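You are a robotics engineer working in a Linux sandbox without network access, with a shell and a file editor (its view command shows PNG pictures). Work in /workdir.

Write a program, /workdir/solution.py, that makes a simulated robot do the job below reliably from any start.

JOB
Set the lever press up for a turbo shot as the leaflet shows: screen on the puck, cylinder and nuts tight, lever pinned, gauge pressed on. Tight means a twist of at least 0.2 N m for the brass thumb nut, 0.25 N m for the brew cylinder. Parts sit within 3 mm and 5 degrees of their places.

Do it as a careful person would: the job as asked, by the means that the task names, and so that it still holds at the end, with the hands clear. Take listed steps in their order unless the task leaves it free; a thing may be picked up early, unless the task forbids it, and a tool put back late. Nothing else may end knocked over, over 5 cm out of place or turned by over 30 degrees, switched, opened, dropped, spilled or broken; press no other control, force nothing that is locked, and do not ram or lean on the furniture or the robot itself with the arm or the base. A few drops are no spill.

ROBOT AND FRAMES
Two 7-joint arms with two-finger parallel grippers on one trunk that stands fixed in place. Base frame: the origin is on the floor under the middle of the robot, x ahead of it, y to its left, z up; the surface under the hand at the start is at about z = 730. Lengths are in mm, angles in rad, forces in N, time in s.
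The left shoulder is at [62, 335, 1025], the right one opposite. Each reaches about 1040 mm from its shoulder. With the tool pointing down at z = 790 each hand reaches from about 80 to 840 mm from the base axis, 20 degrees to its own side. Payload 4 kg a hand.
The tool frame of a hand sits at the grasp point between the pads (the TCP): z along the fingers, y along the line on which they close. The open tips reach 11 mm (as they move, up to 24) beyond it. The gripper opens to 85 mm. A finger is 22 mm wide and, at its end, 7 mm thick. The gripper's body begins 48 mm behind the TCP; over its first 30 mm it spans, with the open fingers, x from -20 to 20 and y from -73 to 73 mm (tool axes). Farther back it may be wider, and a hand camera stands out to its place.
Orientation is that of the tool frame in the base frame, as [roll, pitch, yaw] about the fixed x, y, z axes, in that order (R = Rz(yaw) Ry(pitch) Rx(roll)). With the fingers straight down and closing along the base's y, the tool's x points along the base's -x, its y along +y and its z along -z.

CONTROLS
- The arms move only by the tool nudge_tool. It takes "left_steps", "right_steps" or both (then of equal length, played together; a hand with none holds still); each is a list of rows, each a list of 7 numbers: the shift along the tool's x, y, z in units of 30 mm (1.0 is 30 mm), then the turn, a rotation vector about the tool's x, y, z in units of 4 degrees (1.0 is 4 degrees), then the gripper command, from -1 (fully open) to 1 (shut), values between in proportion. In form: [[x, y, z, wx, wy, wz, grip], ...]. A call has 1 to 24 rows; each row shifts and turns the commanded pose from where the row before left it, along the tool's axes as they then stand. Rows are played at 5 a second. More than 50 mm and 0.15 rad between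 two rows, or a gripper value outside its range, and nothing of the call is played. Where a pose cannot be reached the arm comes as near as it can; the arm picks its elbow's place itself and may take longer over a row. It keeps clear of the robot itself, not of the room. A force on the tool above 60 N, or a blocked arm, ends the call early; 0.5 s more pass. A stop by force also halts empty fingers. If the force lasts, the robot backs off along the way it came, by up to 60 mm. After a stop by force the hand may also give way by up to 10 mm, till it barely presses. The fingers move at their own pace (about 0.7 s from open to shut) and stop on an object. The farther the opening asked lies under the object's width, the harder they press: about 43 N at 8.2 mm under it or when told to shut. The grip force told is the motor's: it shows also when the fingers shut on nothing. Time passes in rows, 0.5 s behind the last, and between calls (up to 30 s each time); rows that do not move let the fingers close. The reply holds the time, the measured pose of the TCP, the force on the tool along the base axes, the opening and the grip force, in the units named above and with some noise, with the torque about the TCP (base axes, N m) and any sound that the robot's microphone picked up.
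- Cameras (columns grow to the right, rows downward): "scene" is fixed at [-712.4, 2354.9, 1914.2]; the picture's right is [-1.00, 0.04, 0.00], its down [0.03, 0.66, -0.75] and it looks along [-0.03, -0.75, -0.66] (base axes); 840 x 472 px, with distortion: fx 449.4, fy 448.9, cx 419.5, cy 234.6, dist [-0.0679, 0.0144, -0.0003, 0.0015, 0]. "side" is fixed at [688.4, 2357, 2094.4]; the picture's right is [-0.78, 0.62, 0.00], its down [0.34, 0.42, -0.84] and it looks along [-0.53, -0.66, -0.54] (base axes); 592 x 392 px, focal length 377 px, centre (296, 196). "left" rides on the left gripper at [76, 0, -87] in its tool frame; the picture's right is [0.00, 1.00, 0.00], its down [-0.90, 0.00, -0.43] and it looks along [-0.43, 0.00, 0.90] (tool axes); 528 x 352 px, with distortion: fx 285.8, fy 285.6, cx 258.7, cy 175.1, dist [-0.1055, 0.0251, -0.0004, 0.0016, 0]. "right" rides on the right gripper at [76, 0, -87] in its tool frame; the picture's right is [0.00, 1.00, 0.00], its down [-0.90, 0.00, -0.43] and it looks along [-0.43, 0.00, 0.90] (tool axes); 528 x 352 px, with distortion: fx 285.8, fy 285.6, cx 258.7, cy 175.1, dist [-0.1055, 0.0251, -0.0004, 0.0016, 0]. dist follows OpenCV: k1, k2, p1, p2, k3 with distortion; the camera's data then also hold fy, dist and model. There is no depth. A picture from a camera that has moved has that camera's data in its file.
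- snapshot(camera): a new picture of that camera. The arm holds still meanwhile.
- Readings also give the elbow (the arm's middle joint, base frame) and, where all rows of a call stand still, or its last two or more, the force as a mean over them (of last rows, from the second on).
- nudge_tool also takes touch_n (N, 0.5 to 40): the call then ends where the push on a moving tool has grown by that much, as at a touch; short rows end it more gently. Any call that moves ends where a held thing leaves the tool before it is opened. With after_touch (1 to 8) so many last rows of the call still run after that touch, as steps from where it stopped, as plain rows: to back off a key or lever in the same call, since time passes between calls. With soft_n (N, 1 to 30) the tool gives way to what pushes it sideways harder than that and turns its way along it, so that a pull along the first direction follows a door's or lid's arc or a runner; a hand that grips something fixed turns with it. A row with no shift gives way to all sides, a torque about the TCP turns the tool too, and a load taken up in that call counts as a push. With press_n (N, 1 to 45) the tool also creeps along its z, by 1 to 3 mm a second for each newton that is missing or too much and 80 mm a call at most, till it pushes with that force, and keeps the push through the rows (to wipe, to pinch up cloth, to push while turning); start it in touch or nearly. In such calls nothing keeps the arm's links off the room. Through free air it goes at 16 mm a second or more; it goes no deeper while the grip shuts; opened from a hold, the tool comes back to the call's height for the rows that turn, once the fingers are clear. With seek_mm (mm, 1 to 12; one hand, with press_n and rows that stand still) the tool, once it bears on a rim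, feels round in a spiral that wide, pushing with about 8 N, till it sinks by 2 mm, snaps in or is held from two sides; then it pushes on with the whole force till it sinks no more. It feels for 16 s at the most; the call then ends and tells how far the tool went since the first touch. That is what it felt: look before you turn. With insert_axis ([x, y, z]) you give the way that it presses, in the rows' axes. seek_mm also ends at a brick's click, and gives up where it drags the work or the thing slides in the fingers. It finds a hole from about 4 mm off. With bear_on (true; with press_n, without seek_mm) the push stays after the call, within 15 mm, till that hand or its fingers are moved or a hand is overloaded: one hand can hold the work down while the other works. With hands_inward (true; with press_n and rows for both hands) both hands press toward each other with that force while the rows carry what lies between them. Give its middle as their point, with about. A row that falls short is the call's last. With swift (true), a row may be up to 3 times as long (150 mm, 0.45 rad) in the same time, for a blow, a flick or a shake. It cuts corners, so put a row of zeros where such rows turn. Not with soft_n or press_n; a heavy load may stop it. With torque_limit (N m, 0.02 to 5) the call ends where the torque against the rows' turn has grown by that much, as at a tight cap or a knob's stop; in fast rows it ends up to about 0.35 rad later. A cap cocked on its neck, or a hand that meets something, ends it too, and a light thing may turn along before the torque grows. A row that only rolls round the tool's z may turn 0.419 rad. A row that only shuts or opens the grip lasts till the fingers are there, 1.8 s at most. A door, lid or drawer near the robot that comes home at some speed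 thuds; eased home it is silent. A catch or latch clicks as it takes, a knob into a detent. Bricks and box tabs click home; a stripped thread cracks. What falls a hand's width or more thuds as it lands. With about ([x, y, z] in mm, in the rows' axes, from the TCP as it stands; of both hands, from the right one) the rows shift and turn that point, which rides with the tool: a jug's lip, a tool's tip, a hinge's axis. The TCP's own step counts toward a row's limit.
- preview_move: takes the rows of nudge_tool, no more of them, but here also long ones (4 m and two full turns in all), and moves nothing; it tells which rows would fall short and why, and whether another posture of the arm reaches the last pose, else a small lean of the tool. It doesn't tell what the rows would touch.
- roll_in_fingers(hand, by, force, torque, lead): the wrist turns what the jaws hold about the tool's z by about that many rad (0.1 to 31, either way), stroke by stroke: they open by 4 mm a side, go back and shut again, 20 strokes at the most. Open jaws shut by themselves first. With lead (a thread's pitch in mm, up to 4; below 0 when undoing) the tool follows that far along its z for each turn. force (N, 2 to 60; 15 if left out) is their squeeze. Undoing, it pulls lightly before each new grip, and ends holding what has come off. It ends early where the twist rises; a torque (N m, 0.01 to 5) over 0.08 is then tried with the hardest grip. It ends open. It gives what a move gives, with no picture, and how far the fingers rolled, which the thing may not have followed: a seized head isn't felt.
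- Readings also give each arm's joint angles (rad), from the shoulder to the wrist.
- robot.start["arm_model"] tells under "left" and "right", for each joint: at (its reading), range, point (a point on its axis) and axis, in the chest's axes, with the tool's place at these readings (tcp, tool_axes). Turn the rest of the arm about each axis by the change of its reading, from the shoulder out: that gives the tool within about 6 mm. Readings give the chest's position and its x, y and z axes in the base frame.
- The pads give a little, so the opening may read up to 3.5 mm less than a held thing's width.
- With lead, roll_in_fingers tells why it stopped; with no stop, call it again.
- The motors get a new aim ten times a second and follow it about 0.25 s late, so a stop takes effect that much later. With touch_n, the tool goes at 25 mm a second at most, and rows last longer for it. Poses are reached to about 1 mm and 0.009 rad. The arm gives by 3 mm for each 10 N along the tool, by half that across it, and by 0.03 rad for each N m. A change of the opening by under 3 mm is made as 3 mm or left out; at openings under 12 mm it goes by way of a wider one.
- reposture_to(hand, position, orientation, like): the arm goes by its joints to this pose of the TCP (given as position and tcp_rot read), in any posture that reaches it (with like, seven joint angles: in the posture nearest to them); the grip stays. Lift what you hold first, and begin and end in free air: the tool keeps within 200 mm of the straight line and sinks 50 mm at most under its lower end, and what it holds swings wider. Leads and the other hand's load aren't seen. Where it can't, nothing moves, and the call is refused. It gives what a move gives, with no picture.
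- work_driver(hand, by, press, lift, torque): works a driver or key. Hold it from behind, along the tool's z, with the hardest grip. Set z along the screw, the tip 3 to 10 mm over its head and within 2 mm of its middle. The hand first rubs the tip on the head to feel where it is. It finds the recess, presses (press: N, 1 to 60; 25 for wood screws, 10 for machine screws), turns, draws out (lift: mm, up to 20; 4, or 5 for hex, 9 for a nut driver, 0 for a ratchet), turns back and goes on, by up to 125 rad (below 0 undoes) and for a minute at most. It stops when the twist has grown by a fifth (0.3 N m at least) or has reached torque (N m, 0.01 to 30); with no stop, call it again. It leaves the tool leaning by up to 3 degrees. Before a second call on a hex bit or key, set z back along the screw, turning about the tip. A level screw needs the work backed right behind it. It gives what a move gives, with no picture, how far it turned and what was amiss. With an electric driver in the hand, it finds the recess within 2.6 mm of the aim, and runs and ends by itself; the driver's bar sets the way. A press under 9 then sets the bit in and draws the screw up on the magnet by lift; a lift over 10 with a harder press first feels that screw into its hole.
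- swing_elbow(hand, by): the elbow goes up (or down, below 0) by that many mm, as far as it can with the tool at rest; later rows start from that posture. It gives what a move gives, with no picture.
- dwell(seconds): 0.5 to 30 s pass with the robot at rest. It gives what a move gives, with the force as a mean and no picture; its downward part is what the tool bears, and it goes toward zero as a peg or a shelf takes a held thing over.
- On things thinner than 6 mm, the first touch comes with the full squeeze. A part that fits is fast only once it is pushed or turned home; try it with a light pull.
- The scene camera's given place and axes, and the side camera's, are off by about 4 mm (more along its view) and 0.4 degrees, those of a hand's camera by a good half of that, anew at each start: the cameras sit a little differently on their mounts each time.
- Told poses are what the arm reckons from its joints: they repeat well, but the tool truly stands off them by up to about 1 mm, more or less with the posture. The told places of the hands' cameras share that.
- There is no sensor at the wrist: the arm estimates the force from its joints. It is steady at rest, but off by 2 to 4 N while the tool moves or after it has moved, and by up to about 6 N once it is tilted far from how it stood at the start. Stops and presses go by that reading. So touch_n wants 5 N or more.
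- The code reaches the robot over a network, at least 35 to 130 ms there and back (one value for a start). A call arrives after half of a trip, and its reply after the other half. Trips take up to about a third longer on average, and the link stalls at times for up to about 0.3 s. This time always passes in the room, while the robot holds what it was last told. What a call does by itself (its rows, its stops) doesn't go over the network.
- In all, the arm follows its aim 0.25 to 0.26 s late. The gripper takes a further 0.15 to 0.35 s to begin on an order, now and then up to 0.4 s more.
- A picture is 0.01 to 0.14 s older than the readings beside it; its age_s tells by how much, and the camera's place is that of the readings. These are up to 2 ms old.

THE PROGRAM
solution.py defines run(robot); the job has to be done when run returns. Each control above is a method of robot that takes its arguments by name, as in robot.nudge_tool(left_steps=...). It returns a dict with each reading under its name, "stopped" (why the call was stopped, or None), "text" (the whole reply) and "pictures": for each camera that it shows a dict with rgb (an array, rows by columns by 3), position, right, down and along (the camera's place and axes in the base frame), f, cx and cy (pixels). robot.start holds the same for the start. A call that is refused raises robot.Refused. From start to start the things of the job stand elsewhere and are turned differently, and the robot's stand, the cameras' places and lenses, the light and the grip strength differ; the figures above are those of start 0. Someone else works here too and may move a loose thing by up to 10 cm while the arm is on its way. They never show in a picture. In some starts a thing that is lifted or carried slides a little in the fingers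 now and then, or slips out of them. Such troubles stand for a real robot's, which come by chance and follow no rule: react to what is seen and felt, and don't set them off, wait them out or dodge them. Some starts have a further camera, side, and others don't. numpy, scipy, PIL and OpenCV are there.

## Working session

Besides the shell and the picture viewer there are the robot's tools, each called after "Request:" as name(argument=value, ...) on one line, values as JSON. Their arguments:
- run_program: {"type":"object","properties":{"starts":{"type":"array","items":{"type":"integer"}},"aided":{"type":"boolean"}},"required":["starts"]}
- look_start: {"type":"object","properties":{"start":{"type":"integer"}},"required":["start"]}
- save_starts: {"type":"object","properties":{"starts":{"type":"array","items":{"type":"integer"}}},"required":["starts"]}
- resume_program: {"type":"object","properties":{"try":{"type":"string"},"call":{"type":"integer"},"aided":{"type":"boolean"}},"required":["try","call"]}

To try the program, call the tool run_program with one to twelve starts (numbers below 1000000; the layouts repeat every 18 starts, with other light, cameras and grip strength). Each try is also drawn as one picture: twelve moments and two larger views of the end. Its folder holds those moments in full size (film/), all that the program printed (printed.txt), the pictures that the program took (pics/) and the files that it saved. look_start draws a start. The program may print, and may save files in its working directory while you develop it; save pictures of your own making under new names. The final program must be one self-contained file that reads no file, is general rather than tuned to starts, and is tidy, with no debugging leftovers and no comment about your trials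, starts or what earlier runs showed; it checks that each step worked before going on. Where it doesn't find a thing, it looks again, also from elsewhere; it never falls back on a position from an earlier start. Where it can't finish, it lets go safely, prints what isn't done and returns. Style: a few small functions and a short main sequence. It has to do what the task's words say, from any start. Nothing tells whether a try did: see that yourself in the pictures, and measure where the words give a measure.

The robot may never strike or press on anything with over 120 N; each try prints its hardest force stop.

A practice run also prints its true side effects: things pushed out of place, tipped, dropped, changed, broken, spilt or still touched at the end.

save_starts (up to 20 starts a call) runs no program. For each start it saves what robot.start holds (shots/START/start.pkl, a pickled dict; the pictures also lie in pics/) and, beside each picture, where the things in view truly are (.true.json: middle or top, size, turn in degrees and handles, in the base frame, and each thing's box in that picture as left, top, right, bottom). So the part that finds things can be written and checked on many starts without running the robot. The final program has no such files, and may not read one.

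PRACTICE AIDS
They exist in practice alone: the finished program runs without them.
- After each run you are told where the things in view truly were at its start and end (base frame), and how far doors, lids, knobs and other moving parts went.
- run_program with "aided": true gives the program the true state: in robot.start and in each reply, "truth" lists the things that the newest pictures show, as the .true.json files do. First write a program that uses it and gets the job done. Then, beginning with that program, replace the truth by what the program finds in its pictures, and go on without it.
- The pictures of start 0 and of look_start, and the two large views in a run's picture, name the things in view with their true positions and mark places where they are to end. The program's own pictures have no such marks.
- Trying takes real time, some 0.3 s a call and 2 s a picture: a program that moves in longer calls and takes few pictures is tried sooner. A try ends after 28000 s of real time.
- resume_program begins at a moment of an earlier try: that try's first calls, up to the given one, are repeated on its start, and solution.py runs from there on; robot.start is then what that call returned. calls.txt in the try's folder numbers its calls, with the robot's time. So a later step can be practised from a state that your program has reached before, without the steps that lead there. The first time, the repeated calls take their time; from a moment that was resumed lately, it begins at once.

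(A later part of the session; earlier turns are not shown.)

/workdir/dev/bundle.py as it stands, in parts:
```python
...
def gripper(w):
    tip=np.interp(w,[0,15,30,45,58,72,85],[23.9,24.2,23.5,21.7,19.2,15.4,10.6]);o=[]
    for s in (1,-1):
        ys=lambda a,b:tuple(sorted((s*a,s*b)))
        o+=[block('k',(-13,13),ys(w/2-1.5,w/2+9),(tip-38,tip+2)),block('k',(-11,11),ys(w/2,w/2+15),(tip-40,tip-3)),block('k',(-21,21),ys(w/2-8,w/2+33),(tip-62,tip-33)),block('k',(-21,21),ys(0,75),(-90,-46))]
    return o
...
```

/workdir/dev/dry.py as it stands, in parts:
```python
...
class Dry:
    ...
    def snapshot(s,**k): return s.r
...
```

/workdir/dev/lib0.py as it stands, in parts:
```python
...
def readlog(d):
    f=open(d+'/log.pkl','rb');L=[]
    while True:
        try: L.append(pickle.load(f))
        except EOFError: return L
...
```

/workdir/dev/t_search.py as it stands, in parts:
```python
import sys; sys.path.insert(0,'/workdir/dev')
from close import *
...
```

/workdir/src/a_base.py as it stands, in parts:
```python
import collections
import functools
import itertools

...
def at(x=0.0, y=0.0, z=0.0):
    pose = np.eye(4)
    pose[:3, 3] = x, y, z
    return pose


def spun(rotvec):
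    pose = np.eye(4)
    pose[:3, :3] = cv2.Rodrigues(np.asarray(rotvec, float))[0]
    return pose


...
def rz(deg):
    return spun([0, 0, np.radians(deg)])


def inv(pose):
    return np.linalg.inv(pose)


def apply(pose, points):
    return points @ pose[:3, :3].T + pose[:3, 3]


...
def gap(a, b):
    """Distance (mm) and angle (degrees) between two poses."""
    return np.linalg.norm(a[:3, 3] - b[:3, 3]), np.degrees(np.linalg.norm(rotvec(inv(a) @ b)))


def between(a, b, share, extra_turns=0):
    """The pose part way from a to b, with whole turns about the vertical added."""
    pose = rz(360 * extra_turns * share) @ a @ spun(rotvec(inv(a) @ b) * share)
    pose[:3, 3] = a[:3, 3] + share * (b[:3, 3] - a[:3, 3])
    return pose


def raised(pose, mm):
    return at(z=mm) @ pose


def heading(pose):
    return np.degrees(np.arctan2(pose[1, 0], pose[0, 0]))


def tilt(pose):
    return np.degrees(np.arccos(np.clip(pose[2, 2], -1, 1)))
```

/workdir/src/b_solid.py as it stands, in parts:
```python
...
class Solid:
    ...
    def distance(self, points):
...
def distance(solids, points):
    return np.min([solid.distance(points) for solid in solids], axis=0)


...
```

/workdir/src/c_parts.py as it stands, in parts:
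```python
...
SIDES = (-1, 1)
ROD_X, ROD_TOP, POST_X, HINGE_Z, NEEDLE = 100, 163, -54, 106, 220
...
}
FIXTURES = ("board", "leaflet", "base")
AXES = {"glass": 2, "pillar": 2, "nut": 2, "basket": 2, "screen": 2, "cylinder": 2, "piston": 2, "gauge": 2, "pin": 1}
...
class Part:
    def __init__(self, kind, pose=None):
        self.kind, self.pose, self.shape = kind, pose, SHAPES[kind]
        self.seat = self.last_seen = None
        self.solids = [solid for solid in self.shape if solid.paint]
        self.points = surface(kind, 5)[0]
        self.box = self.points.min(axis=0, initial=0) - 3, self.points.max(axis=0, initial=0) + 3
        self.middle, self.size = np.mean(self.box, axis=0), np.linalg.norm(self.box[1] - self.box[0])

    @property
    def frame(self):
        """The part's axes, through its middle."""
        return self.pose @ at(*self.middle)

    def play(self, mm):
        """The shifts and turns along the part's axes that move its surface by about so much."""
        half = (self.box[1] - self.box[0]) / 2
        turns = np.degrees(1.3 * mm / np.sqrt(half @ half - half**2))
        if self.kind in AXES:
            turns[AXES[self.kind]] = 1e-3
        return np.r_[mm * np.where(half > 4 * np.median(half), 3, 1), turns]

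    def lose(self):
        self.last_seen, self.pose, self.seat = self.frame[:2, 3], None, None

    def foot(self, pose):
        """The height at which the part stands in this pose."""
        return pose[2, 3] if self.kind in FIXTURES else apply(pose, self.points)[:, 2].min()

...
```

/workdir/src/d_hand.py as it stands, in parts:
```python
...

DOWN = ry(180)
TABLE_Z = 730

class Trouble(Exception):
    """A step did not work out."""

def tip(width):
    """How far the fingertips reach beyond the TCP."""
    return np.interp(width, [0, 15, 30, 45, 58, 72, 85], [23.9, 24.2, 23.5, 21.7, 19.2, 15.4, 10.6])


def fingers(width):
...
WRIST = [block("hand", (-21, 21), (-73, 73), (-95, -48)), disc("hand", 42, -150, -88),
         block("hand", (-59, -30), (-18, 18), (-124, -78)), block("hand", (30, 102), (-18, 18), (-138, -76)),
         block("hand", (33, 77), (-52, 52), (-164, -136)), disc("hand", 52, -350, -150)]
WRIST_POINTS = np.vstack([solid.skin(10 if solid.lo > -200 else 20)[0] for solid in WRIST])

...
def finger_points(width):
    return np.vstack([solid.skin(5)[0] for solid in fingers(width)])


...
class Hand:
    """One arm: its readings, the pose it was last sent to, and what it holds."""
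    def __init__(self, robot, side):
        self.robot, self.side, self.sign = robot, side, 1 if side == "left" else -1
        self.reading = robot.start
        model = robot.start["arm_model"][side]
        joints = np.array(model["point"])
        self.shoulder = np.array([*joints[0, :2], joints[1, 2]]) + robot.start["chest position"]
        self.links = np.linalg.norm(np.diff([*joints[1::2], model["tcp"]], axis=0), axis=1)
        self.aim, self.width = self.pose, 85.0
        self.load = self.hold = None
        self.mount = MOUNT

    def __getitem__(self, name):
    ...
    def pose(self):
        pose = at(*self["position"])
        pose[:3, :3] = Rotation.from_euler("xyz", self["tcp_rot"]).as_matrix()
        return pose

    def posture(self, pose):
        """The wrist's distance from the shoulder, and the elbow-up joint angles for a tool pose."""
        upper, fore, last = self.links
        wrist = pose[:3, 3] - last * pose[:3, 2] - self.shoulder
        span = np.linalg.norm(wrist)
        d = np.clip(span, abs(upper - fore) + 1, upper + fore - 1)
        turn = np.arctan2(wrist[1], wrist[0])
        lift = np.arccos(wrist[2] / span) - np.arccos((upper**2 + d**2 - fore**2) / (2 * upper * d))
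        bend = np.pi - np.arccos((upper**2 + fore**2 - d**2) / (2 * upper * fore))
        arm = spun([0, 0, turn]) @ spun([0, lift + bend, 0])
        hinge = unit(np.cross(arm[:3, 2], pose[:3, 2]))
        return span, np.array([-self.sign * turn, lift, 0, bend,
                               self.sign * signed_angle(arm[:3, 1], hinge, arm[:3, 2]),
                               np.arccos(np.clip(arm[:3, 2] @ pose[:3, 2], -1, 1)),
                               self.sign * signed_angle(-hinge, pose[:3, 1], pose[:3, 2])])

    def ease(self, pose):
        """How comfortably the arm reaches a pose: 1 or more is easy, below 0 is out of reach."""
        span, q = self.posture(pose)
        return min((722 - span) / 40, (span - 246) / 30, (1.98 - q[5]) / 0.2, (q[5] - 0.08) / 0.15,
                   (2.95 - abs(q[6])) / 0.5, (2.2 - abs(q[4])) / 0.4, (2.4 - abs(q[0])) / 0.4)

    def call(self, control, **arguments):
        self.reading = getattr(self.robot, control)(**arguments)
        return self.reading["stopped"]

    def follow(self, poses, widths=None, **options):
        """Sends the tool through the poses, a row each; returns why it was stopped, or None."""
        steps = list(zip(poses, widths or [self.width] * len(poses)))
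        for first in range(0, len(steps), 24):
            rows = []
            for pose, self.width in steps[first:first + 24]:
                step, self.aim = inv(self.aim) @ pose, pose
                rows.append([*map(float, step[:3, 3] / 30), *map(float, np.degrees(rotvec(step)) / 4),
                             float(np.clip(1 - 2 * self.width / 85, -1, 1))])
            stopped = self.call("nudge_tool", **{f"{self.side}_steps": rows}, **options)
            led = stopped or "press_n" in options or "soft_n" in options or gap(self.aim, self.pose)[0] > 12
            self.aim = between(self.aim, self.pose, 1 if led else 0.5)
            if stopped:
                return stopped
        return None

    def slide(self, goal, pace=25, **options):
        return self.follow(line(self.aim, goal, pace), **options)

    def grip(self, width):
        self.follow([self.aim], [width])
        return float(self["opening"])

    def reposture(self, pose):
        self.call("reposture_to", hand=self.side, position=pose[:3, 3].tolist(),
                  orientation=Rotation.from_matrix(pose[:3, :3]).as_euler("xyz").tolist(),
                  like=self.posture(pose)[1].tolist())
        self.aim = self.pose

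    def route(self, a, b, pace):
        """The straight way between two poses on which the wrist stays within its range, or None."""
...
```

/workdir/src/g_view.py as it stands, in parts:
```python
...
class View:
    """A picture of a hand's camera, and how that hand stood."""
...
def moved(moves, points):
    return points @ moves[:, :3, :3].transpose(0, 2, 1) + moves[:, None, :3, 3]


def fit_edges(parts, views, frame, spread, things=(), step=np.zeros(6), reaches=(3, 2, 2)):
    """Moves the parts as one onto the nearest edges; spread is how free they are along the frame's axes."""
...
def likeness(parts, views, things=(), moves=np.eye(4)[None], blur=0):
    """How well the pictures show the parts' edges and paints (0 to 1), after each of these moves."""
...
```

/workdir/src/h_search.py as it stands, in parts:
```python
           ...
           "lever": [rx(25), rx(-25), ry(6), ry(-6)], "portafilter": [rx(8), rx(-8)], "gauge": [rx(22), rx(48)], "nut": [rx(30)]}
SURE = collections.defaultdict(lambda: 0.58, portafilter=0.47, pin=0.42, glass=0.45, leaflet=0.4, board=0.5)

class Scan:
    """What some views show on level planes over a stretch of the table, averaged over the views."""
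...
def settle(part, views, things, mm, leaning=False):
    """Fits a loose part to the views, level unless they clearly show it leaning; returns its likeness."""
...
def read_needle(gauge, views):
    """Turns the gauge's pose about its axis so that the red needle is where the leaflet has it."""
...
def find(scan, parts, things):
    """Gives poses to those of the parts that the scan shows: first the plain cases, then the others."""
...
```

```bash
cd /workdir; python3 - <<'EOF'
import re
def sub(f,a,b,n=1):
    s=open(f).read(); assert s.count(a)>=1,(f,a); open(f,'w').write(s.replace(a,b) if n==0 else s.replace(a,b,n))
# parts
sub('src/c_parts.py','''        self.seat = self.last_seen = None
''','''        self.seat = self.last_seen = None
        self.searches = 0
''')
sub('src/c_parts.py','''    def play(self, mm):''','''    @property
    def leans(self):
        return np.abs(self.pose[2, :3]).max() < np.cos(np.radians(12))

    def play(self, mm):''')
sub('src/c_parts.py','''        self.last_seen, self.pose, self.seat = self.frame[:2, 3], None, None
''','''        self.last_seen, self.pose, self.seat = self.frame[:2, 3], None, None

    def top(self):
        return apply(self.pose, self.points)[:, 2].max()
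''')
# hand
sub('src/d_hand.py','''        self.reading = getattr(self.robot, control)(**arguments)
        return self.reading["stopped"]
''','''        try:
            self.reading = getattr(self.robot, control)(**arguments)
        except self.robot.Refused as refusal:
            self.aim = self.pose
            raise Trouble(f"the {self.side} arm refused a move ({refusal})") from None
        if self.load:
            self.load.pose = self.pose @ self.hold
        return self.reading["stopped"]

    def check_load(self):
        if self.load and self["opening"] < 3:
            part, self.load = self.load, None
            part.lose()
            raise Trouble(f"the {part.kind} slipped out of the fingers")
''')
sub('src/d_hand.py','''            self.aim = between(self.aim, self.pose, 1 if led else 0.5)
            if stopped:
                return stopped
''','''            self.aim = between(self.aim, self.pose, 1 if led else 0.5)
            if stopped and self.load and not options:
                self.call("dwell", seconds=1)
            self.check_load()
            if stopped:
                return stopped
''')
sub('src/d_hand.py','''    def reposture(self, pose):''','''    def press(self, direction, force, **options):
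        """Pushes along a direction of the base frame."""
        axis = self.aim[:3, :3].T @ direction
        return self.follow([self.aim] * 3, press_n=force, insert_axis=axis.tolist(), **options)

    def hears(self, *sounds):
        return any(sound in str(self.reading.get("heard", "")) for sound in sounds)

    def reposture(self, pose):''')
sub('src/d_hand.py','''    def ease(self, pose):''','''    def bones(self, pose):
        """Points along the arm, from the elbow to near the gripper."""
        q = self.posture(pose)[1]
        elbow = self.shoulder + (spun([0, 0, -self.sign * q[0]]) @ spun([0, q[1], 0]))[:3, 2] * self.links[0]
        wrist, palm = (pose[:3, 3] - back * pose[:3, 2] for back in (self.links[2], 200))
        return np.vstack([np.linspace(elbow, wrist, 8), np.linspace(wrist, palm, 4)])

    def ease(self, pose):''')
EOF
cat > src/e_cell.py <<'EOF'


# ---------------------------------------------------------------- moving among the parts

KINDS = ("board base bridge cylinder basket scale portafilter lever pillar pillar screen piston gauge nut nut pin "
         "glass leaflet").split()
OVER_LOOSE_PARTS = 875


class Cell:
    """The robot's two hands and all that is known of the things around them."""

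    def __init__(self, robot):
        self.hands = [Hand(robot, "left"), Hand(robot, "right")]
        self.parts = [Part(kind) for kind in KINDS]
        self["base"].seat = np.eye(4)

    def __getitem__(self, kind):
        return next(part for part in self.parts if part.kind == kind)

    def other(self, hand):
        return self.hands[hand is self.hands[0]]

    def things(self, *but):
        return [part for part in self.parts if part.pose is not None and part not in but]

    def press(self):
        """The base and the parts that sit on it."""
        return [part for part in self.parts if part.seat is not None]

    def move_press(self, pose):
        for part in self.press():
            part.pose = pose @ part.seat

    @contextlib.contextmanager
    def imagining(self, *parts):
        self.parts += parts
        try:
            yield
        finally:
            del self.parts[-len(parts):]

    def clearance(self, hand, poses, width=None, ignore=(), enough=25.0):
        """The room left around the hand at these poses: as it is now, or empty and opened to a width."""
        points = np.vstack([apply(pose, hand.points(width)) for pose in poses])
        room = min(points[:, 2].min() - TABLE_Z, enough)
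        other = self.other(hand)
        near = apply(inv(other.pose), points)
        near = near[np.hypot(near[:, 0], near[:, 1]) < 140]
        if len(near):
            room = min(room, distance(WRIST + fingers(float(other["opening"])), near).min() - 3)
        for part in self.things(hand.load, *ignore):
            room = min(room, part.clearance(points[points[:, 2] < part.top() + enough], enough))
        return room

    def detours(self, hand, start, goal):
        """Corners of ways to the goal, the shorter first; long ones keep above all loose parts."""
        lowest = min(apply(pose, hand.points())[:, 2].min() - pose[2, 3] for pose in (start, goal))
        floor = OVER_LOOSE_PARTS - lowest
        if np.linalg.norm((goal - start)[:2, 3]) < 70 or min(start[2, 3], goal[2, 3]) > floor:
            yield [start, goal]
        for z in floor + np.arange(0, 440, 40):
            yield [start, *(raised(pose, max(z - pose[2, 3], 0)) for pose in (start, goal)), goal]
        random = np.random.default_rng(0)
        for _ in range(80):
            z = floor + random.uniform(0, 350)
            middle = at(*random.uniform((300, -250), (520, 250)) + [0, 150 * hand.sign], z)
            ends = [raised(pose, max(random.uniform(floor, z) - pose[2, 3], 0)) for pose in (start, goal)]
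            yield [start, ends[0], middle @ rz(random.uniform(0, 360)) @ DOWN, ends[1], goal]

    def way(self, hand, goal, pace):
        """Poses that lead to the goal and keep clear of everything."""
        rooms = [self.clearance(hand, [pose]) for pose in (hand.aim, goal)]
        if rooms[1] < 0.5:
            raise Trouble(f"the {hand.side} hand has no room at its goal")
        need, ease = min(15, min(rooms) - 1.5), min(hand.ease(hand.aim), 0)
        for corners in self.detours(hand, hand.aim, goal):
            if min(map(hand.ease, corners[1:])) < ease:
                continue
            legs = [hand.route(a, b, pace) for a, b in itertools.pairwise(corners) if max(gap(a, b)) > 1e-3]
            if all(legs):
                checks = [between(a, b, share) for a, b in itertools.pairwise(sum(legs, [hand.aim]))
                          for share in (0.5, 1)]
                if all(self.clearance(hand, checks[i::4] or [goal]) >= need for i in range(4)):
                    return sum((leg + leg[-1:] for leg in legs), []) or [goal]
        raise Trouble(f"the {hand.side} hand finds no free way")

    def travel(self, hand, goal):
        stopped = hand.follow(self.way(hand, goal, 32 if hand.load else 45))
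        if not stopped and 3 < gap(hand.pose, goal)[0] < 30:
            stopped = hand.follow(self.way(hand, goal, 20))
        if stopped or gap(hand.pose, goal)[0] > 5:
            raise Trouble(f"the {hand.side} hand did not arrive ({stopped})")

    def park(self, hand):
        if gap(hand.pose, hand.home)[0] > 10:
            self.travel(hand, hand.home)
EOF
python3 - <<'EOF'
def sub(f,a,b,n=1):
    s=open(f).read(); assert s.count(a)>=1,(f,a); open(f,'w').write(s.replace(a,b) if n==0 else s.replace(a,b,n))
sub('/workdir/src/d_hand.py','''        self.mount = MOUNT
''','''        self.mount, self.home = MOUNT, at(330, 560 * self.sign, 1080) @ rz(180) @ DOWN
''')
sub('/workdir/src/d_hand.py','''    def posture(self, pose):''','''    def points(self, width=None):
        """The hand's surface in the tool's frame: as it is now, with its load, or empty and opened to a width."""
        load = [apply(self.hold, self.load.points)] if self.load and width is None else []
        width = max(float(self["opening"]), self.width) if width is None else width
        return np.vstack([finger_points(round(width)), WRIST_POINTS, *load])

    def posture(self, pose):''')
sub('/workdir/src/a_base.py','import functools\n','import contextlib\nimport copy\nimport functools\n')
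sub('/workdir/src/e_cell.py','''        points = np.vstack([apply(pose, hand.points(width)) for pose in poses])
''','''        own = hand.points(width)
        points = np.vstack([apply(pose, own) for pose in poses])
''')
EOF
grep -n "heard" runs/027_start71/printed.txt | head -2; python3 - <<'EOF'
import sys; sys.path.insert(0,'/workdir/dev')
from lib0 import *
L=readlog('/workdir/runs/027_start71')
for n,k,r in L:
    if 'heard' in r: print(n,{a:b for a,b in k.items() if 'steps' not in a},repr(r['heard']))
L=readlog('/workdir/runs/026_start71')
for n,k,r in L:
    if 'seek_mm' in k: print(n,k,r['stopped'])
import glob
S=set()
for d in glob.glob('/workdir/runs/0[12][0-79]*'):
    try:
        for n,k,r in readlog(d):
            if r.get('stopped'): S.add(r['stopped'][8:200].split(':',1)[-1])
    except Exception as e: pass
for s in S: print(s)
EOF
```

```text
18:press15|r t=381 p=[ 422.4  -91.7 1022.1] yaw=29 F=[ 1.  -2.7 13.9] T=[ 0.08  0.12 -0.01] w=40.5 g=40  heard: snap
nudge_tool {'press_n': 15} 'snap'
nudge_tool {'left_steps': [[0.0, 1.1842378929335003e-16, 0.0, -5.971676888051556e-19, 3.800503427479849e-21, -3.941668154240972e-17, 1.0], [0.0, 1.1842378929335003e-16, 0.0, -5.971676888051556e-19, 3.800503427479849e-21, -3.941668154240972e-17, 1.0], [0.0, 1.1842378929335003e-16, 0.0, -5.971676888051556e-19, 3.800503427479849e-21, -3.941668154240972e-17, 1.0]], 'press_n': 10, 'seek_mm': 3, 'insert_axis': [-1.0, 0.0, 0.0]} stopped in row 3 (left hand): it sank and bears again, or is held from two sides; the commanded pose is now the measured one
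 the force on the tool changed by as much as was asked; the commanded pose now lies on the row's line, as far along as the tool got
 the force on the tool passed its limit at 60 N (the readings are from after the stop); the commanded pose is now the measured one
 the held thing left the tool; the commanded pose is now the measured one
 the torque grew by the amount asked; the commanded pose is now the measured one
 it sank and bears again, or is held from two sides; the commanded pose is now the measured one
 are shut, and hold nothing
```

```bash
cd /workdir; python3 - <<'EOF'
def sub(f,a,b,n=1):
    s=open(f).read(); assert s.count(a)>=1,(f,a); open(f,'w').write(s.replace(a,b) if n==0 else s.replace(a,b,n))
f='src/d_hand.py'
sub(f,'''        if self.load:
            self.load.pose = self.pose @ self.hold
        return self.reading["stopped"]

    def check_load(self):
        if self.load and self["opening"] < 3:
            part, self.load = self.load, None
            part.lose()
            raise Trouble(f"the {part.kind} slipped out of the fingers")
''','''        self.sounds += self.reading.get("heard") or ""
        return self.reading["stopped"]

    def track_load(self):
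        self.load.pose = self.pose @ self.hold
        if self["opening"] < 3 or "left the tool" in (self.reading["stopped"] or ""):
            part, self.load = self.load, None
            part.lose()
            raise Trouble(f"the {part.kind} slipped out of the fingers")
''')
sub(f,'''            if stopped and self.load and not options:
                self.call("dwell", seconds=1)
            self.check_load()
''','''            if self.load:
                self.track_load()
''')
sub(f,'''    def hears(self, *sounds):
        return any(sound in str(self.reading.get("heard", "")) for sound in sounds)

''','')
sub(f,'''        self.load = self.hold = None
''','''        self.load = self.hold = self.grasp = None
        self.sounds = ""
''')
sub(f,'''DOWN = ry(180)
''','''DOWN, DOWNWARD = ry(180), np.array([0, 0, -1.0])
''')
sub('src/c_parts.py','''FIXTURES = (''','''SHAPES["hand"] = []
FIXTURES = (''')
sub('src/c_parts.py','''SHAPES["hand"] = []
''','')
sub(f,'''WRIST_POINTS = ''','''SHAPES["hand"] = WRIST + fingers(36)
WRIST_POINTS = ''')
EOF
cat > src/f_grasps.py <<'EOF'


# ---------------------------------------------------------------- choosing a hand and a grasp

Grasp = collections.namedtuple("Grasp", "pose width opening cost")
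Plan = collections.namedtuple("Plan", "cost hand grasp taken placed")

SPINS = [rz(angle) for angle in range(0, 360, 15)]
ALIKE = {"pillar": SPINS + [at(z=110) @ rx(180) @ spin for spin in SPINS],
         "nut": SPINS + [at(z=14) @ rx(180) @ spin for spin in SPINS],
         "screen": SPINS + [at(z=2) @ rx(180) @ spin for spin in SPINS],
         "glass": SPINS, "basket": SPINS, "cylinder": SPINS, "piston": SPINS,
         "pin": [ry(angle) for angle in range(0, 360, 15)], "lever": [at(), rx(180)]}


def grasps(point, depth, width, turns=(0,), leans=(0,), spare=14, cost=0.0):
    """Grasps with the fingertips some way past a point, leaning about the line on which they close."""
    return [Grasp(at(*point) @ rz(turn) @ ry(lean) @ DOWN @ at(z=depth - tip(width)),
                  width, min(width + spare, 85), cost + abs(lean) / 60)
            for turn in turns for lean in leans]


LEANS, SLIGHT, STEEP = (0, 15, -15, 30, -30), (0, 8, -8, 16, -16), (45, -45, 60, -60)
ALONG, ACROSS, AROUND = (0, 180), (90, -90), range(0, 360, 15)
GRASPS = {
    "scale": grasps((0, 0, 12), 8, 58, ACROSS, LEANS),
    "glass": grasps((0, 0, 40), 18, 53, leans=LEANS),
    "pillar": grasps((0, 0, 96), 18, 21, leans=LEANS, spare=16) + grasps((0, 0, 85), 2, 21, leans=STEEP, cost=1),
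    "bridge": grasps((POST_X, 0, 98), 18, 16, ACROSS, LEANS, spare=16)
    + grasps((POST_X, 0, 70), 4, 16, ACROSS, STEEP, cost=1),
    "nut": grasps((0, 0, 7), 5, 27.5) + grasps((0, 0, 7), 3, 27.5, spare=10, cost=1),
    "portafilter": grasps((0, -68, 31), 16, 21, ACROSS, LEANS) + grasps((0, -68, 31), 5, 21, ACROSS, LEANS, cost=1),
    "basket": grasps((0, 0, 22), 9, 59.3, leans=SLIGHT, spare=12),
    "screen": grasps((0, 0, 1), 4, 49, leans=SLIGHT, spare=12),
    "cylinder": grasps((0, 0, 48), 16, 57.4, leans=SLIGHT, spare=12),
    "piston": grasps((0, 0, 76), 15, 11, spare=16) + grasps((0, 0, 75), 5, 11, leans=(30, -30, *STEEP), cost=0.5),
    "lever": [grasp for x, lean in ((90, 45), (90, 30), (125, 30), (125, 15), (160, 15), (160, 0), (185, 0))
              for turn, way in ((0, 1), (180, -1))
              for grasp in grasps((x, 0, 0), 7 - lean / 7, 22, [turn], [lean * way], cost=abs(x - 90) / 100)],
    "pin": grasps((0, -19.5, 0), 6, 15.6, [90]) + grasps((0, -19.5, 0), 6, 15.6, [-90], cost=0.7),
    "gauge": grasps((0, 0, 16), 9, 39, AROUND),
}
REGRASPS = {
    "scale": grasps((0, 0, 12), 8, 58, ACROSS, STEEP, cost=1),
    "glass": grasps((0, 0, 40), 8, 53, leans=STEEP, cost=1),
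    "pillar": grasps((0, 0, 70), 2, 21, leans=STEEP, cost=1),
    "bridge": grasps((POST_X, 0, 98), 18, 12.5, ALONG, LEANS, cost=1),
    "nut": grasps((0, 0, 10), 0, 27.5, leans=(15, -15, 30, -30, *STEEP), spare=10, cost=1),
    "portafilter": grasps((0, 0, 30), 12, 68, ACROSS, LEANS, cost=1),
    "basket": grasps((0, 0, 16), 2, 54, leans=(30, -30, *STEEP), spare=20, cost=1),
    "screen": grasps((0, 0, 1), 0.3, 49, spare=12, cost=1),
    "cylinder": grasps((0, 0, 38), 8, 57.4, leans=(30, -30, *STEEP), cost=1),
    "piston": grasps((0, 0, 35), 7, 16, leans=STEEP, cost=1),
    "lever": [grasp for x in (60, 90, 125, 160) for grasp in grasps((x, 0, 0), 2, 22, ALONG, LEANS, cost=0.5)],
    "pin": grasps((0, 0, 0), 5, 42, ALONG, LEANS, cost=1) + grasps((0, -14, 0), 3, 15.6, ACROSS, LEANS, 9, 0.5),
    "gauge": grasps((0, 0, 16), 3, 39, AROUND[::2], (20, -20, 45, -45), spare=10, cost=1),
}


def alike(part, *poses):
    """A run of poses for a part, in each of the ways round in which the part looks the same."""
    return [[pose @ turn for pose in poses] for turn in ALIKE.get(part.kind, [at()])]


def awkwardness(hand, poses):
    """How hard a run of tool poses is on the arm, or None if it cannot do them."""
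    if max(tilt(pose @ DOWN) for pose in poses) > 100:
        return None
    ease = min(map(hand.ease, poses))
    if ease < 0:
        return None
    rolls = np.array([hand.posture(pose)[1][6] for pose in poses])
    if np.abs(np.diff(rolls)).max() > 2:
        return None
    return 2 * max(1 - ease, 0) + 0.15 * abs(rolls.mean()) + tilt(poses[0] @ DOWN) / 90


def best_run(cell, hand, part, grasp, runs, limit=np.inf):
    """Of several runs of poses for a part, the one that suits this hand and grasp best: its cost and first pose."""
    tools = [[pose @ grasp.pose for pose in (*run, run[0] @ grasp.pose @ at(z=-HOVER) @ inv(grasp.pose))]
             for run in runs]
    rated = [(awkwardness(hand, poses), i) for i, poses in enumerate(tools)]
    best = limit, None
    for cost, i in sorted(pair for pair in rated if pair[0] is not None):
        if cost >= best[0]:
            break
        room = cell.clearance(hand, tools[i], grasp.opening, ignore=[part], enough=8)
        if room > 0.5 and cost + (8 - room) / 3 < best[0]:
            best = cost + (8 - room) / 3, runs[i][0]
    return best


def choose(cell, part, runs, hands=None, styles=None):
    """The best way to take a part and bring it through one of these runs of poses, whose first is its place."""
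    best = Plan(np.inf, None, None, None, None)
    for grasp, hand in itertools.product(sorted(styles or GRASPS[part.kind], key=lambda grasp: grasp.cost),
                                         hands or cell.hands):
        if grasp.cost < best.cost:
            taking, taken = best_run(cell, hand, part, grasp, alike(part, part.pose), best.cost - grasp.cost)
            if taken is not None:
                placing, placed = best_run(cell, hand, part, grasp, runs, best.cost - grasp.cost - taking)
                if placed is not None:
                    best = Plan(grasp.cost + taking + placing, hand, grasp, taken, placed)
    return best if best.hand else None


def free_places(cell, part):
    """Level poses for a part on bare stretches of the board, the handiest first."""
    board, things = cell["board"], cell.things(part, cell["board"])
    centred = at(*-part.middle[:2], -part.foot(np.eye(4)))
    shadow = apply(centred, part.points[::len(part.points) // 60 + 1])
    turns = [at()] if part.kind in ALIKE and AXES.get(part.kind) == 2 else [rz(angle) for angle in range(0, 360, 30)]
    spots = [board.pose @ at(x, y) for x in range(-360, 361, 45) for y in range(-120, 121, 40)]
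    spots.sort(key=lambda spot: np.hypot(spot[0, 3] - 430, spot[1, 3] / 2) + gap(spot, part.frame)[0] / 3)
    for spot, turn in itertools.product(spots, turns):
        points = apply(spot @ turn, shadow)
        on_board = apply(inv(board.pose), points)
        if ((np.abs(on_board[:, :2]) < (405, 145)).all() and distance(board.solids[1:], on_board).min() > 18
                and all(thing.clearance(points, 35) == 35 for thing in things)):
            yield spot @ turn @ centred
EOF
sed -i 's/^OVER_LOOSE_PARTS = 875/OVER_LOOSE_PARTS, HOVER = 875, 50/' src/e_cell.py
cat > src/i_look.py <<'EOF'


# ---------------------------------------------------------------- looking around

def look(hand):
    return View(hand, hand.robot.snapshot(camera=hand.side)["pictures"][hand.side])


def calibrate(hand, views):
    """Finds how the camera really sits on the hand, from where the open fingers show in its pictures."""
    views = [copy.copy(view) for view in views if view.hand is hand]
    for view in views:
        view.tool, view.gripper = np.eye(4), []
    pads = Part("pads", np.eye(4))
    fit([pads], views, MOUNT, [1.2, 1.2, 2.6, 0.13, 0.13, 0.13])
    hand.mount = inv(pads.pose) @ MOUNT


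def look_down(cell, spots):
    """Pictures from high above these spots, each by the empty hand that gets there best."""
    hands, views = [hand for hand in cell.hands if not hand.load], []
    overhead = [at(max(x, 270), y, 1110) @ rz(-90) @ rx(180) @ inv(MOUNT) for x, y in spots]
    for hand in hands:
        hand.width = 85
        for pose in overhead:
            if hand is max(hands, key=lambda hand: hand.sign * pose[1, 3]):
                pose = next((pose for pose in (raised(pose, mm) for mm in (0, 50, 100))
                             if hand.ease(pose) > 0 and cell.clearance(hand, [pose]) > 20), None)
                if pose is not None:
                    cell.travel(hand, pose)
                    views.append(look(hand))
        cell.park(hand)
    return views


def look_around(cell, x, y):
    spots = [(x - 70, y - 70), (x - 70, y + 70), (x + 50, y)]
    return Scan(look_down(cell, spots), (x - 240, y - 240), (x + 240, y + 240))


def survey(cell, shift=(0, 0)):
    """Looks over the whole table and finds all loose parts anew."""
    spots = [(x, y * side) for side in SIDES for y, xs in ((390, (290, 455, 620)), (130, (620, 455, 290))) for x in xs]
    views = look_down(cell, np.add(spots, shift))
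    for hand in cell.hands:
        if hand.mount is MOUNT:
            calibrate(hand, views)
    for part in cell.things(*cell.press(), *(hand.load for hand in cell.hands)):
        if part.kind not in FIXTURES:
            part.lose()
    find(Scan(views, (150, -660), (900, 660)), cell.parts, cell.parts)


def locate(cell, part):
    """Looks for a lost part, by turns around where it was last seen and all over the table from new places."""
    part.searches += 1
    if part.last_seen is not None and part.searches % 2:
        find(look_around(cell, *part.last_seen), [part], cell.parts)
    if part.pose is None:
        survey(cell, apply(rz(130 * part.searches), np.array([50, 0, 0]))[:2])
    if part.pose is None:
        raise Trouble(f"the {part.kind} is nowhere to be seen")


def locate_press(cell):
    base = cell["base"]
    old, scan = base.pose, look_around(cell, *base.pose[:2, 3])
    base.pose = None
    find(scan, [base], [cell["board"]])
    cell.move_press(old if base.pose is None else base.pose)


def viewpoint(cell, hand, point, azimuths, elevations, distance):
    """Brings the hand to where its camera looks at a point from one of these directions."""
    poses = [at(*point) @ rz(azimuth) @ ry(90 + elevation) @ rz(roll) @ at(z=-distance) @ inv(hand.mount)
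             for azimuth in azimuths for elevation in elevations for roll in (90, -90)]
    for pose in sorted(poses, key=lambda pose: gap(hand.pose, pose)[1]):
        if hand.ease(pose) > 0.2 and cell.clearance(hand, [pose]) > 15:
            with contextlib.suppress(NoWay):
                cell.travel(hand, pose)
                return True
    return False


def refit_press(cell, views, point, mate=None):
    """Shifts the press to where the views show this point of it (base's frame), as its mate has it."""
    press, base = cell.press(), cell["base"]
    old = base.pose
    fit(press, views, base.pose @ at(z=point[2] / 2), [2, 2, 0.7, 0.15, 0.15, 0.7], cell.things(*press))
    if likeness(press, views, cell.things(*press))[0] < PRESS_SEEN:
        cell.move_press(old)
        return False
    mate = mate or base
    if mate is not base:
        fit_edges([mate], views, mate.pose, [0.7, 0.7, 0.2, 0.01, 0.01, 0.2], cell.things(mate))
    level = rz(heading((mate if mate.kind == "bridge" else base).pose))
    cell.move_press(at(*apply(mate.pose @ inv(mate.seat), point) - apply(level, point)) @ level)
    return True


def refit_load(cell, hand, views):
    """Measures how the held part lies in the fingers, in which it may have slid or tipped."""
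    part, things = hand.load, cell.things(hand.load)
    pads, held = hand.pose @ at(z=tip(hand.grasp.width) - 6), part.pose
    fit_edges([part], views, pads, [0.6, 0.3, 0.4, 0.4, 0.7, 0.5], things)
    merit, steady = likeness([part], views, things)[0], part.pose
    part.pose = held
    fit([part], views, pads, [3, 0.4, 4.5, 0.6, 5, 0.8], things)
    if likeness([part], views, things)[0] < merit + 0.05:
        part.pose = steady
    if part.kind == "gauge":
        read_needle(part, views)
    hand.hold = inv(hand.pose) @ part.pose


def misfit(cell, part, views):
    """How far (mm, degrees) the views show a part of the press off its seat, and how well they show it."""
    seated, things = part.pose, cell.things(part)
    fit([part], views, part.frame, part.play(1.5), things)
    found, merit, part.pose = part.pose, likeness([part], views, things)[0], seated
    return (*gap(found @ at(*part.middle), part.frame), merit, found)
EOF
sed -i 's/^SURE = collections/PRESS_SEEN = 0.3\nSURE = collections/' src/h_search.py
python3 - <<'EOF'
def sub(f,a,b,n=1):
    s=open(f).read(); assert s.count(a)>=1,(f,a); open(f,'w').write(s.replace(a,b) if n==0 else s.replace(a,b,n))
sub('/workdir/src/d_hand.py','''def tip(width):''','''class NoWay(Trouble):
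    """A move could not be planned; nothing has moved."""


def tip(width):''')
sub('/workdir/src/e_cell.py','raise Trouble(f"the {hand.side} hand has no room','raise NoWay(f"the {hand.side} hand has no room')
sub('/workdir/src/e_cell.py','raise Trouble(f"the {hand.side} hand finds no','raise NoWay(f"the {hand.side} hand finds no')
EOF
cat > src/j_moves.py <<'EOF'


# ---------------------------------------------------------------- taking and putting

def examine(cell, hand, part, hover):
    """Looks at a loose part from beside and from the hovering pose, and corrects its pose."""
    before, centre = part.frame, at(*part.frame[:3, 3])
    sides = [raised(centre @ rz(turn) @ inv(centre) @ hover, 40) for turn in (70, -70, 35, -35)]
    sides = [pose for pose in sides if awkwardness(hand, [hover, pose]) and cell.clearance(hand, [pose]) > 15]
    views = []
    for pose in sides[:1] + [hover]:
        cell.travel(hand, pose)
        views.append(look(hand))
    if settle(part, views, cell.things(part), 2.5, part.leans) < 0.75 * SURE[part.kind]:
        part.lose()
        raise Trouble(f"the {part.kind} is not where it was")
    if part.kind == "gauge":
        read_needle(part, views)
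    if gap(before, part.frame)[0] > 8 or gap(before, part.frame)[1] > 15:
        raise Trouble(f"the {part.kind} lies differently than it seemed")


def back_off(hand, opening):
    hand.grip(opening)
    hand.slide(hand.aim @ at(z=-HOVER), 15)


def take(cell, part, plan):
    """Grips a part as planned and lifts it."""
    hand, grasp = plan.hand, plan.grasp
    part.pose, hand.width = plan.taken, grasp.opening
    examine(cell, hand, part, part.pose @ grasp.pose @ at(z=-HOVER))
    goal = part.pose @ grasp.pose
    if cell.clearance(hand, [goal], ignore=[part]) < -1:
        raise Trouble(f"there is no room to grip the {part.kind}")
    hand.follow([goal @ at(z=-HOVER)])
    hand.follow([goal @ at(z=-back) for back in (*range(HOVER, 10, -5), *range(10, -1, -2), 0)], touch_n=7)
    if gap(hand.pose, goal)[0] > 3 or abs(hand.grip(0) - grasp.width + 0.5) > 3:
        back_off(hand, grasp.opening)
        part.lose()
        raise Trouble(f"the fingers missed the {part.kind}")
    off = (inv(hand.pose) @ goal)[:3, 3]
    hand.load, hand.grasp, hand.hold = part, grasp, at(off[0], 0, off[2]) @ inv(grasp.pose)
    hand.slide(raised(hand.aim, 40), 12)


def descend(hand, place, entry):
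    """Lowers the load until it touches, slowly where it may meet a rim or its seat; returns the height left."""
    goal, heights = place @ inv(hand.hold), [entry + 7]
    while heights[-1] > -4:
        heights.append(heights[-1] - (5 if 12 < heights[-1] < entry - 5 else 2))
    if not hand.slide(raised(goal, heights[0]), 5, touch_n=7):
        hand.follow([raised(goal, height) for height in heights], touch_n=6)
    return hand.load.pose[2, 3] - place[2, 3]


def release(hand):
    part, hand.load = hand.load, None
    back_off(hand, hand.grasp.opening)
    return part


def set_down(cell, hand, place=None):
    """Puts the load on the board."""
    part, grasp = hand.load, hand.grasp._replace(pose=inv(hand.hold))
    places = (best_run(cell, hand, part, grasp, alike(part, raised(free, 3)))[1] for free in free_places(cell, part))
    place = place if place is not None else next((raised(pose, -3) for pose in places if pose is not None), None)
    if place is None:
        raise NoWay(f"there is no place to put down the {part.kind}")
    cell.travel(hand, raised(place, 30) @ grasp.pose)
    refit_load(cell, hand, [look(hand)])
    descend(hand, place, 3)
    release(hand).pose = place
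    cell.park(hand)


def prepare(cell, part, runs, hands=None, styles=None):
    """A plan to bring a part through one of these runs; if there is none, it is first put somewhere handier."""
    if part.pose is None:
        locate(cell, part)
    plan = choose(cell, part, runs, hands, styles)
    if plan:
        return plan
    lying = part.pose
    for free in itertools.islice(free_places(cell, part), 0, None if part.kind in ("lever", "pin") else 40):
        part.pose = free
        then = choose(cell, part, runs, hands, styles)
        part.pose = lying
        first = then and choose(cell, part, alike(part, raised(free, 3)), None, GRASPS[part.kind] + REGRASPS[part.kind])
        if first:
            take(cell, part, first)
            set_down(cell, first.hand, raised(first.placed, -3))
            return choose(cell, part, runs, hands, styles) or then
    part.lose()
    raise Trouble(f"no hand can take the {part.kind} as it lies")


def aim(cell, hand, seat, fitting):
    """Brings the load over its seat and measures both of them; returns the load's place."""
    base, point = cell["base"], np.array([*seat[:2, 3], fitting.height + fitting.entry])
    for _ in range(2):
        cell.travel(hand, raised(base.pose @ seat, fitting.entry + 30) @ inv(hand.hold))
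        views = [look(hand)]
        refit_load(cell, hand, views)
        if refit_press(cell, views, point, cell[fitting.mate]):
            return base.pose @ seat
        cell.park(hand)
        locate_press(cell)
    raise Trouble("the press is not where it was")


def insert(cell, hand, seat, fitting):
    """Lowers the load into its seat, and feels for the way in where it lands on a rim."""
    for _ in range(3):
        place = aim(cell, hand, seat, fitting)
        left = descend(hand, place, fitting.entry)
        for _ in range(3):
            if left > fitting.slack:
                hand.press(DOWNWARD, 8, seek_mm=4)
                left, before = hand.load.pose[2, 3] - place[2, 3], left
                if left > before - 1.5:
                    break
        if abs(left) < max(fitting.slack, 3):
            return
        hand.slide(raised(hand.aim, fitting.entry + 20 - left), 10)
    raise Trouble(f"the {hand.load.kind} does not go into its seat")


# ---------------------------------------------------------------- screwing

def stroke(cell, hand, part, grasp):
    """The widest turn about the part's axis that the open hand can make: its size and its first pose."""
    poses = [part.pose @ grasp.pose @ rz(angle) for angle in range(0, 360, 8)]
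    free = [hand.ease(pose) > 0.2 and cell.clearance(hand, [pose], grasp.opening, [part], 3) > 2.5 for pose in poses]
    count, first = max((((free * 2)[i:] + [False]).index(False), i) for i in range(len(poses)))
    spare = max(count - 26, 0)
    return 8 * (count - spare - 1), poses[(first + spare // 2) % len(poses)]


def roll(hand, degrees, **options):
    """Turns the tool about its own axis; returns how far it got and whether it was stopped."""
    start, count = hand.aim, int(abs(degrees) / 23) + 1
    stopped = hand.follow([start @ rz(degrees * (i + 1) / count) for i in range(count)], **options)
    return (heading(start) - heading(hand.pose) - degrees / 2 + 180) % 360 - 180 + degrees / 2, stopped


def twist(hand, most, torque, slack):
    """Turns on in small steps till the twist is over the torque; returns how far that was, and whether it is."""
    twists = []
    while len(twists) < most // 3 and (len(twists) < 4 or np.mean(twists[-3:]) < torque):
        roll(hand, 3)
        twists.append(hand["ft_torque"][2] - slack)
    return 3 * len(twists), np.mean(twists[-3:]) >= torque


def tighten(cell, part, thread):
    """Screws a part home that stands on its thread, stroke by stroke."""
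    grasp, base = thread.grasp, cell["base"]
    (sweep, start), hand = max(((stroke(cell, hand, part, grasp), hand) for hand in cell.hands),
                               key=lambda pair: pair[0][0] + 20 * min(pair[1].ease(pair[0][1] @ rz(pair[0][0] / 2)), 1))
    if sweep < 24:
        raise NoWay(f"there is no room to turn the {part.kind}")
    cell.park(cell.other(hand))
    start, hand.width = inv(base.pose) @ start, grasp.opening
    cell.travel(hand, base.pose @ start @ at(z=-HOVER))
    refit_press(cell, [look(hand)], (inv(base.pose) @ part.frame)[:3, 3], part)
    hand.follow([base.pose @ start @ at(z=-HOVER)])
    tight = stopped = hand.follow([base.pose @ start @ at(z=-back) for back in range(HOVER, -1, -5)], touch_n=7)
    slack, total, tight = [], 0, False
    while not tight and total < 360 * (thread.turns + 2) and not (stopped and not total):
        slack.append(hand["ft_torque"][2])
        if abs(hand.grip(0) - grasp.width) > 3:
            break
        hand.follow([hand.aim @ at(z=1)])
        if stopped:
            (angle, tight), stopped = twist(hand, min(sweep, 45), thread.torque + 0.08, np.mean(slack)), None
        else:
            angle, stopped = roll(hand, sweep, torque_limit=0.3)
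        total += max(angle, 10)
        hand.grip(grasp.opening)
        if not tight:
            hand.follow([hand.aim @ at(z=-1)])
            roll(hand, -angle)
    back_off(hand, grasp.opening)
    if not tight:
        raise Trouble(f"the {part.kind} does not come tight")
    return hand
EOF
cat > src/k_job.py <<'EOF'


# ---------------------------------------------------------------- the job

Fitting = collections.namedtuple("Fitting", "height mate entry drop slack", defaults=(0, 0, 2.5))
Thread = collections.namedtuple("Thread", "depth turns torque grasp")
FITTINGS = {"scale": Fitting(24, "base", 3, slack=1.5), "glass": Fitting(39, "base", slack=4),
            "pillar": Fitting(24, "base", 139), "bridge": Fitting(134, "base", 29), "nut": Fitting(153, "bridge", 10),
            "portafilter": Fitting(123.5, "bridge", 22), "basket": Fitting(146, "portafilter", 12, 8.5),
            "screen": Fitting(164, "basket", 0, 9.5, 4), "cylinder": Fitting(164.5, "portafilter", 5, slack=2),
            "piston": Fitting(173, "cylinder", 43), "lever": Fitting(240, "bridge", 19, slack=3),
            "gauge": Fitting(252.5, "piston", 6)}
THREADS = {"nut": Thread(7, 6, 0.2, *grasps((0, 0, 7), 2.5, 27.3, spare=9)),
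           "cylinder": Thread(4, 1, 0.25, *grasps((0, 0, 48), 16, 57.4, spare=9))}


def next_part(cell, kind, place):
    """The loose part of this kind that lies nearest to a place."""
    loose = [part for part in cell.parts if part.kind == kind and part.seat is None]
    return min(loose, key=lambda part: np.inf if part.pose is None else gap(part.pose, place)[0])


def seat_in_press(cell, part, seat):
    part.seat, part.pose = seat, cell["base"].pose @ seat


def press_home(hand):
    """Presses the load down harder and harder, till it snaps on."""
    for force in (12, 17, 22, 28, 35):
        if "snap" not in hand.sounds:
            hand.press(DOWNWARD, force)
    hand.follow([raised(hand.aim, 1)])


def install(cell, kind, x=0, y=0):
    """Brings a part to its seat in the press, and checks that it sits there."""
    fitting, base = FITTINGS[kind], cell["base"]
    seat = at(x, y, fitting.height)
    part, place = next_part(cell, kind, base.pose @ seat), base.pose @ raised(seat, fitting.drop)
    plan = prepare(cell, part, alike(part, raised(place, 1), raised(place, fitting.entry + 30)))
    hand, held_seat = plan.hand, inv(base.pose) @ raised(plan.placed, -1)
    cell.park(cell.other(hand))
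    take(cell, part, plan)
    hand.sounds = ""
    insert(cell, hand, held_seat, fitting)
    if kind == "gauge":
        press_home(hand)
    seat_in_press(cell, release(hand), seat)
    confirm(cell, hand, part)


def confirm(cell, hand, part):
    views = [look(hand)]
    refit_press(cell, views, (part.seat @ at(*part.middle))[:3, 3])
    misfit(cell, part, views)


def screw_down(cell, kind, x=0):
    part = min((part for part in cell.press() if part.kind == kind), key=lambda part: abs(part.seat[0, 3] - x))
    thread = THREADS[kind]
    seat_in_press(cell, part, at(x, 0, FITTINGS[kind].height - thread.depth / 2))
    grasp = thread.grasp._replace(pose=at(z=-thread.depth / 2) @ thread.grasp.pose)
    hand = tighten(cell, part, thread._replace(grasp=grasp))
    seat_in_press(cell, part, at(x, 0, FITTINGS[kind].height - thread.depth))
    confirm(cell, hand, part)


def recover(cell):
    """Leaves both hands empty and out of the way."""
    for hand in cell.hands:
        if hand.load:
            set_down(cell, hand)
    for hand in sorted(cell.hands, key=lambda hand: -hand.pose[2, 3]):
        cell.park(hand)


def attempt(cell, step, *arguments):
    """Does a step, and tries again after any trouble."""
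    for _ in range(6):
        try:
            recover(cell)
            step(cell, *arguments)
            return True
        except Trouble as trouble:
            print(f"Trouble: {trouble}.")
    return False


def get_ready(cell):
    survey(cell)


STEPS = [("finding the parts", get_ready), ("scale", install, "scale", 0, -11), ("glass", install, "glass"),
         ("left pillar", install, "pillar", -ROD_X), ("right pillar", install, "pillar", ROD_X),
         ("bridge", install, "bridge"),
         ("left nut", install, "nut", -ROD_X), ("left nut tight", screw_down, "nut", -ROD_X),
         ("right nut", install, "nut", ROD_X), ("right nut tight", screw_down, "nut", ROD_X),
         ("portafilter", install, "portafilter"), ("basket", install, "basket"), ("screen", install, "screen"),
         ("cylinder", install, "cylinder"), ("cylinder tight", screw_down, "cylinder"),
         ("piston", install, "piston")]


def run(robot):
    cell = Cell(robot)
    for hand in reversed(cell.hands):
        hand.reposture(hand.home)
    for index, (_, step, *arguments) in enumerate(STEPS):
        if not attempt(cell, step, *arguments):
            print("Not done:", ", ".join(name for name, *_ in STEPS[index:]))
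            break
    attempt(cell, recover)
EOF
```

```text
(no output)
```

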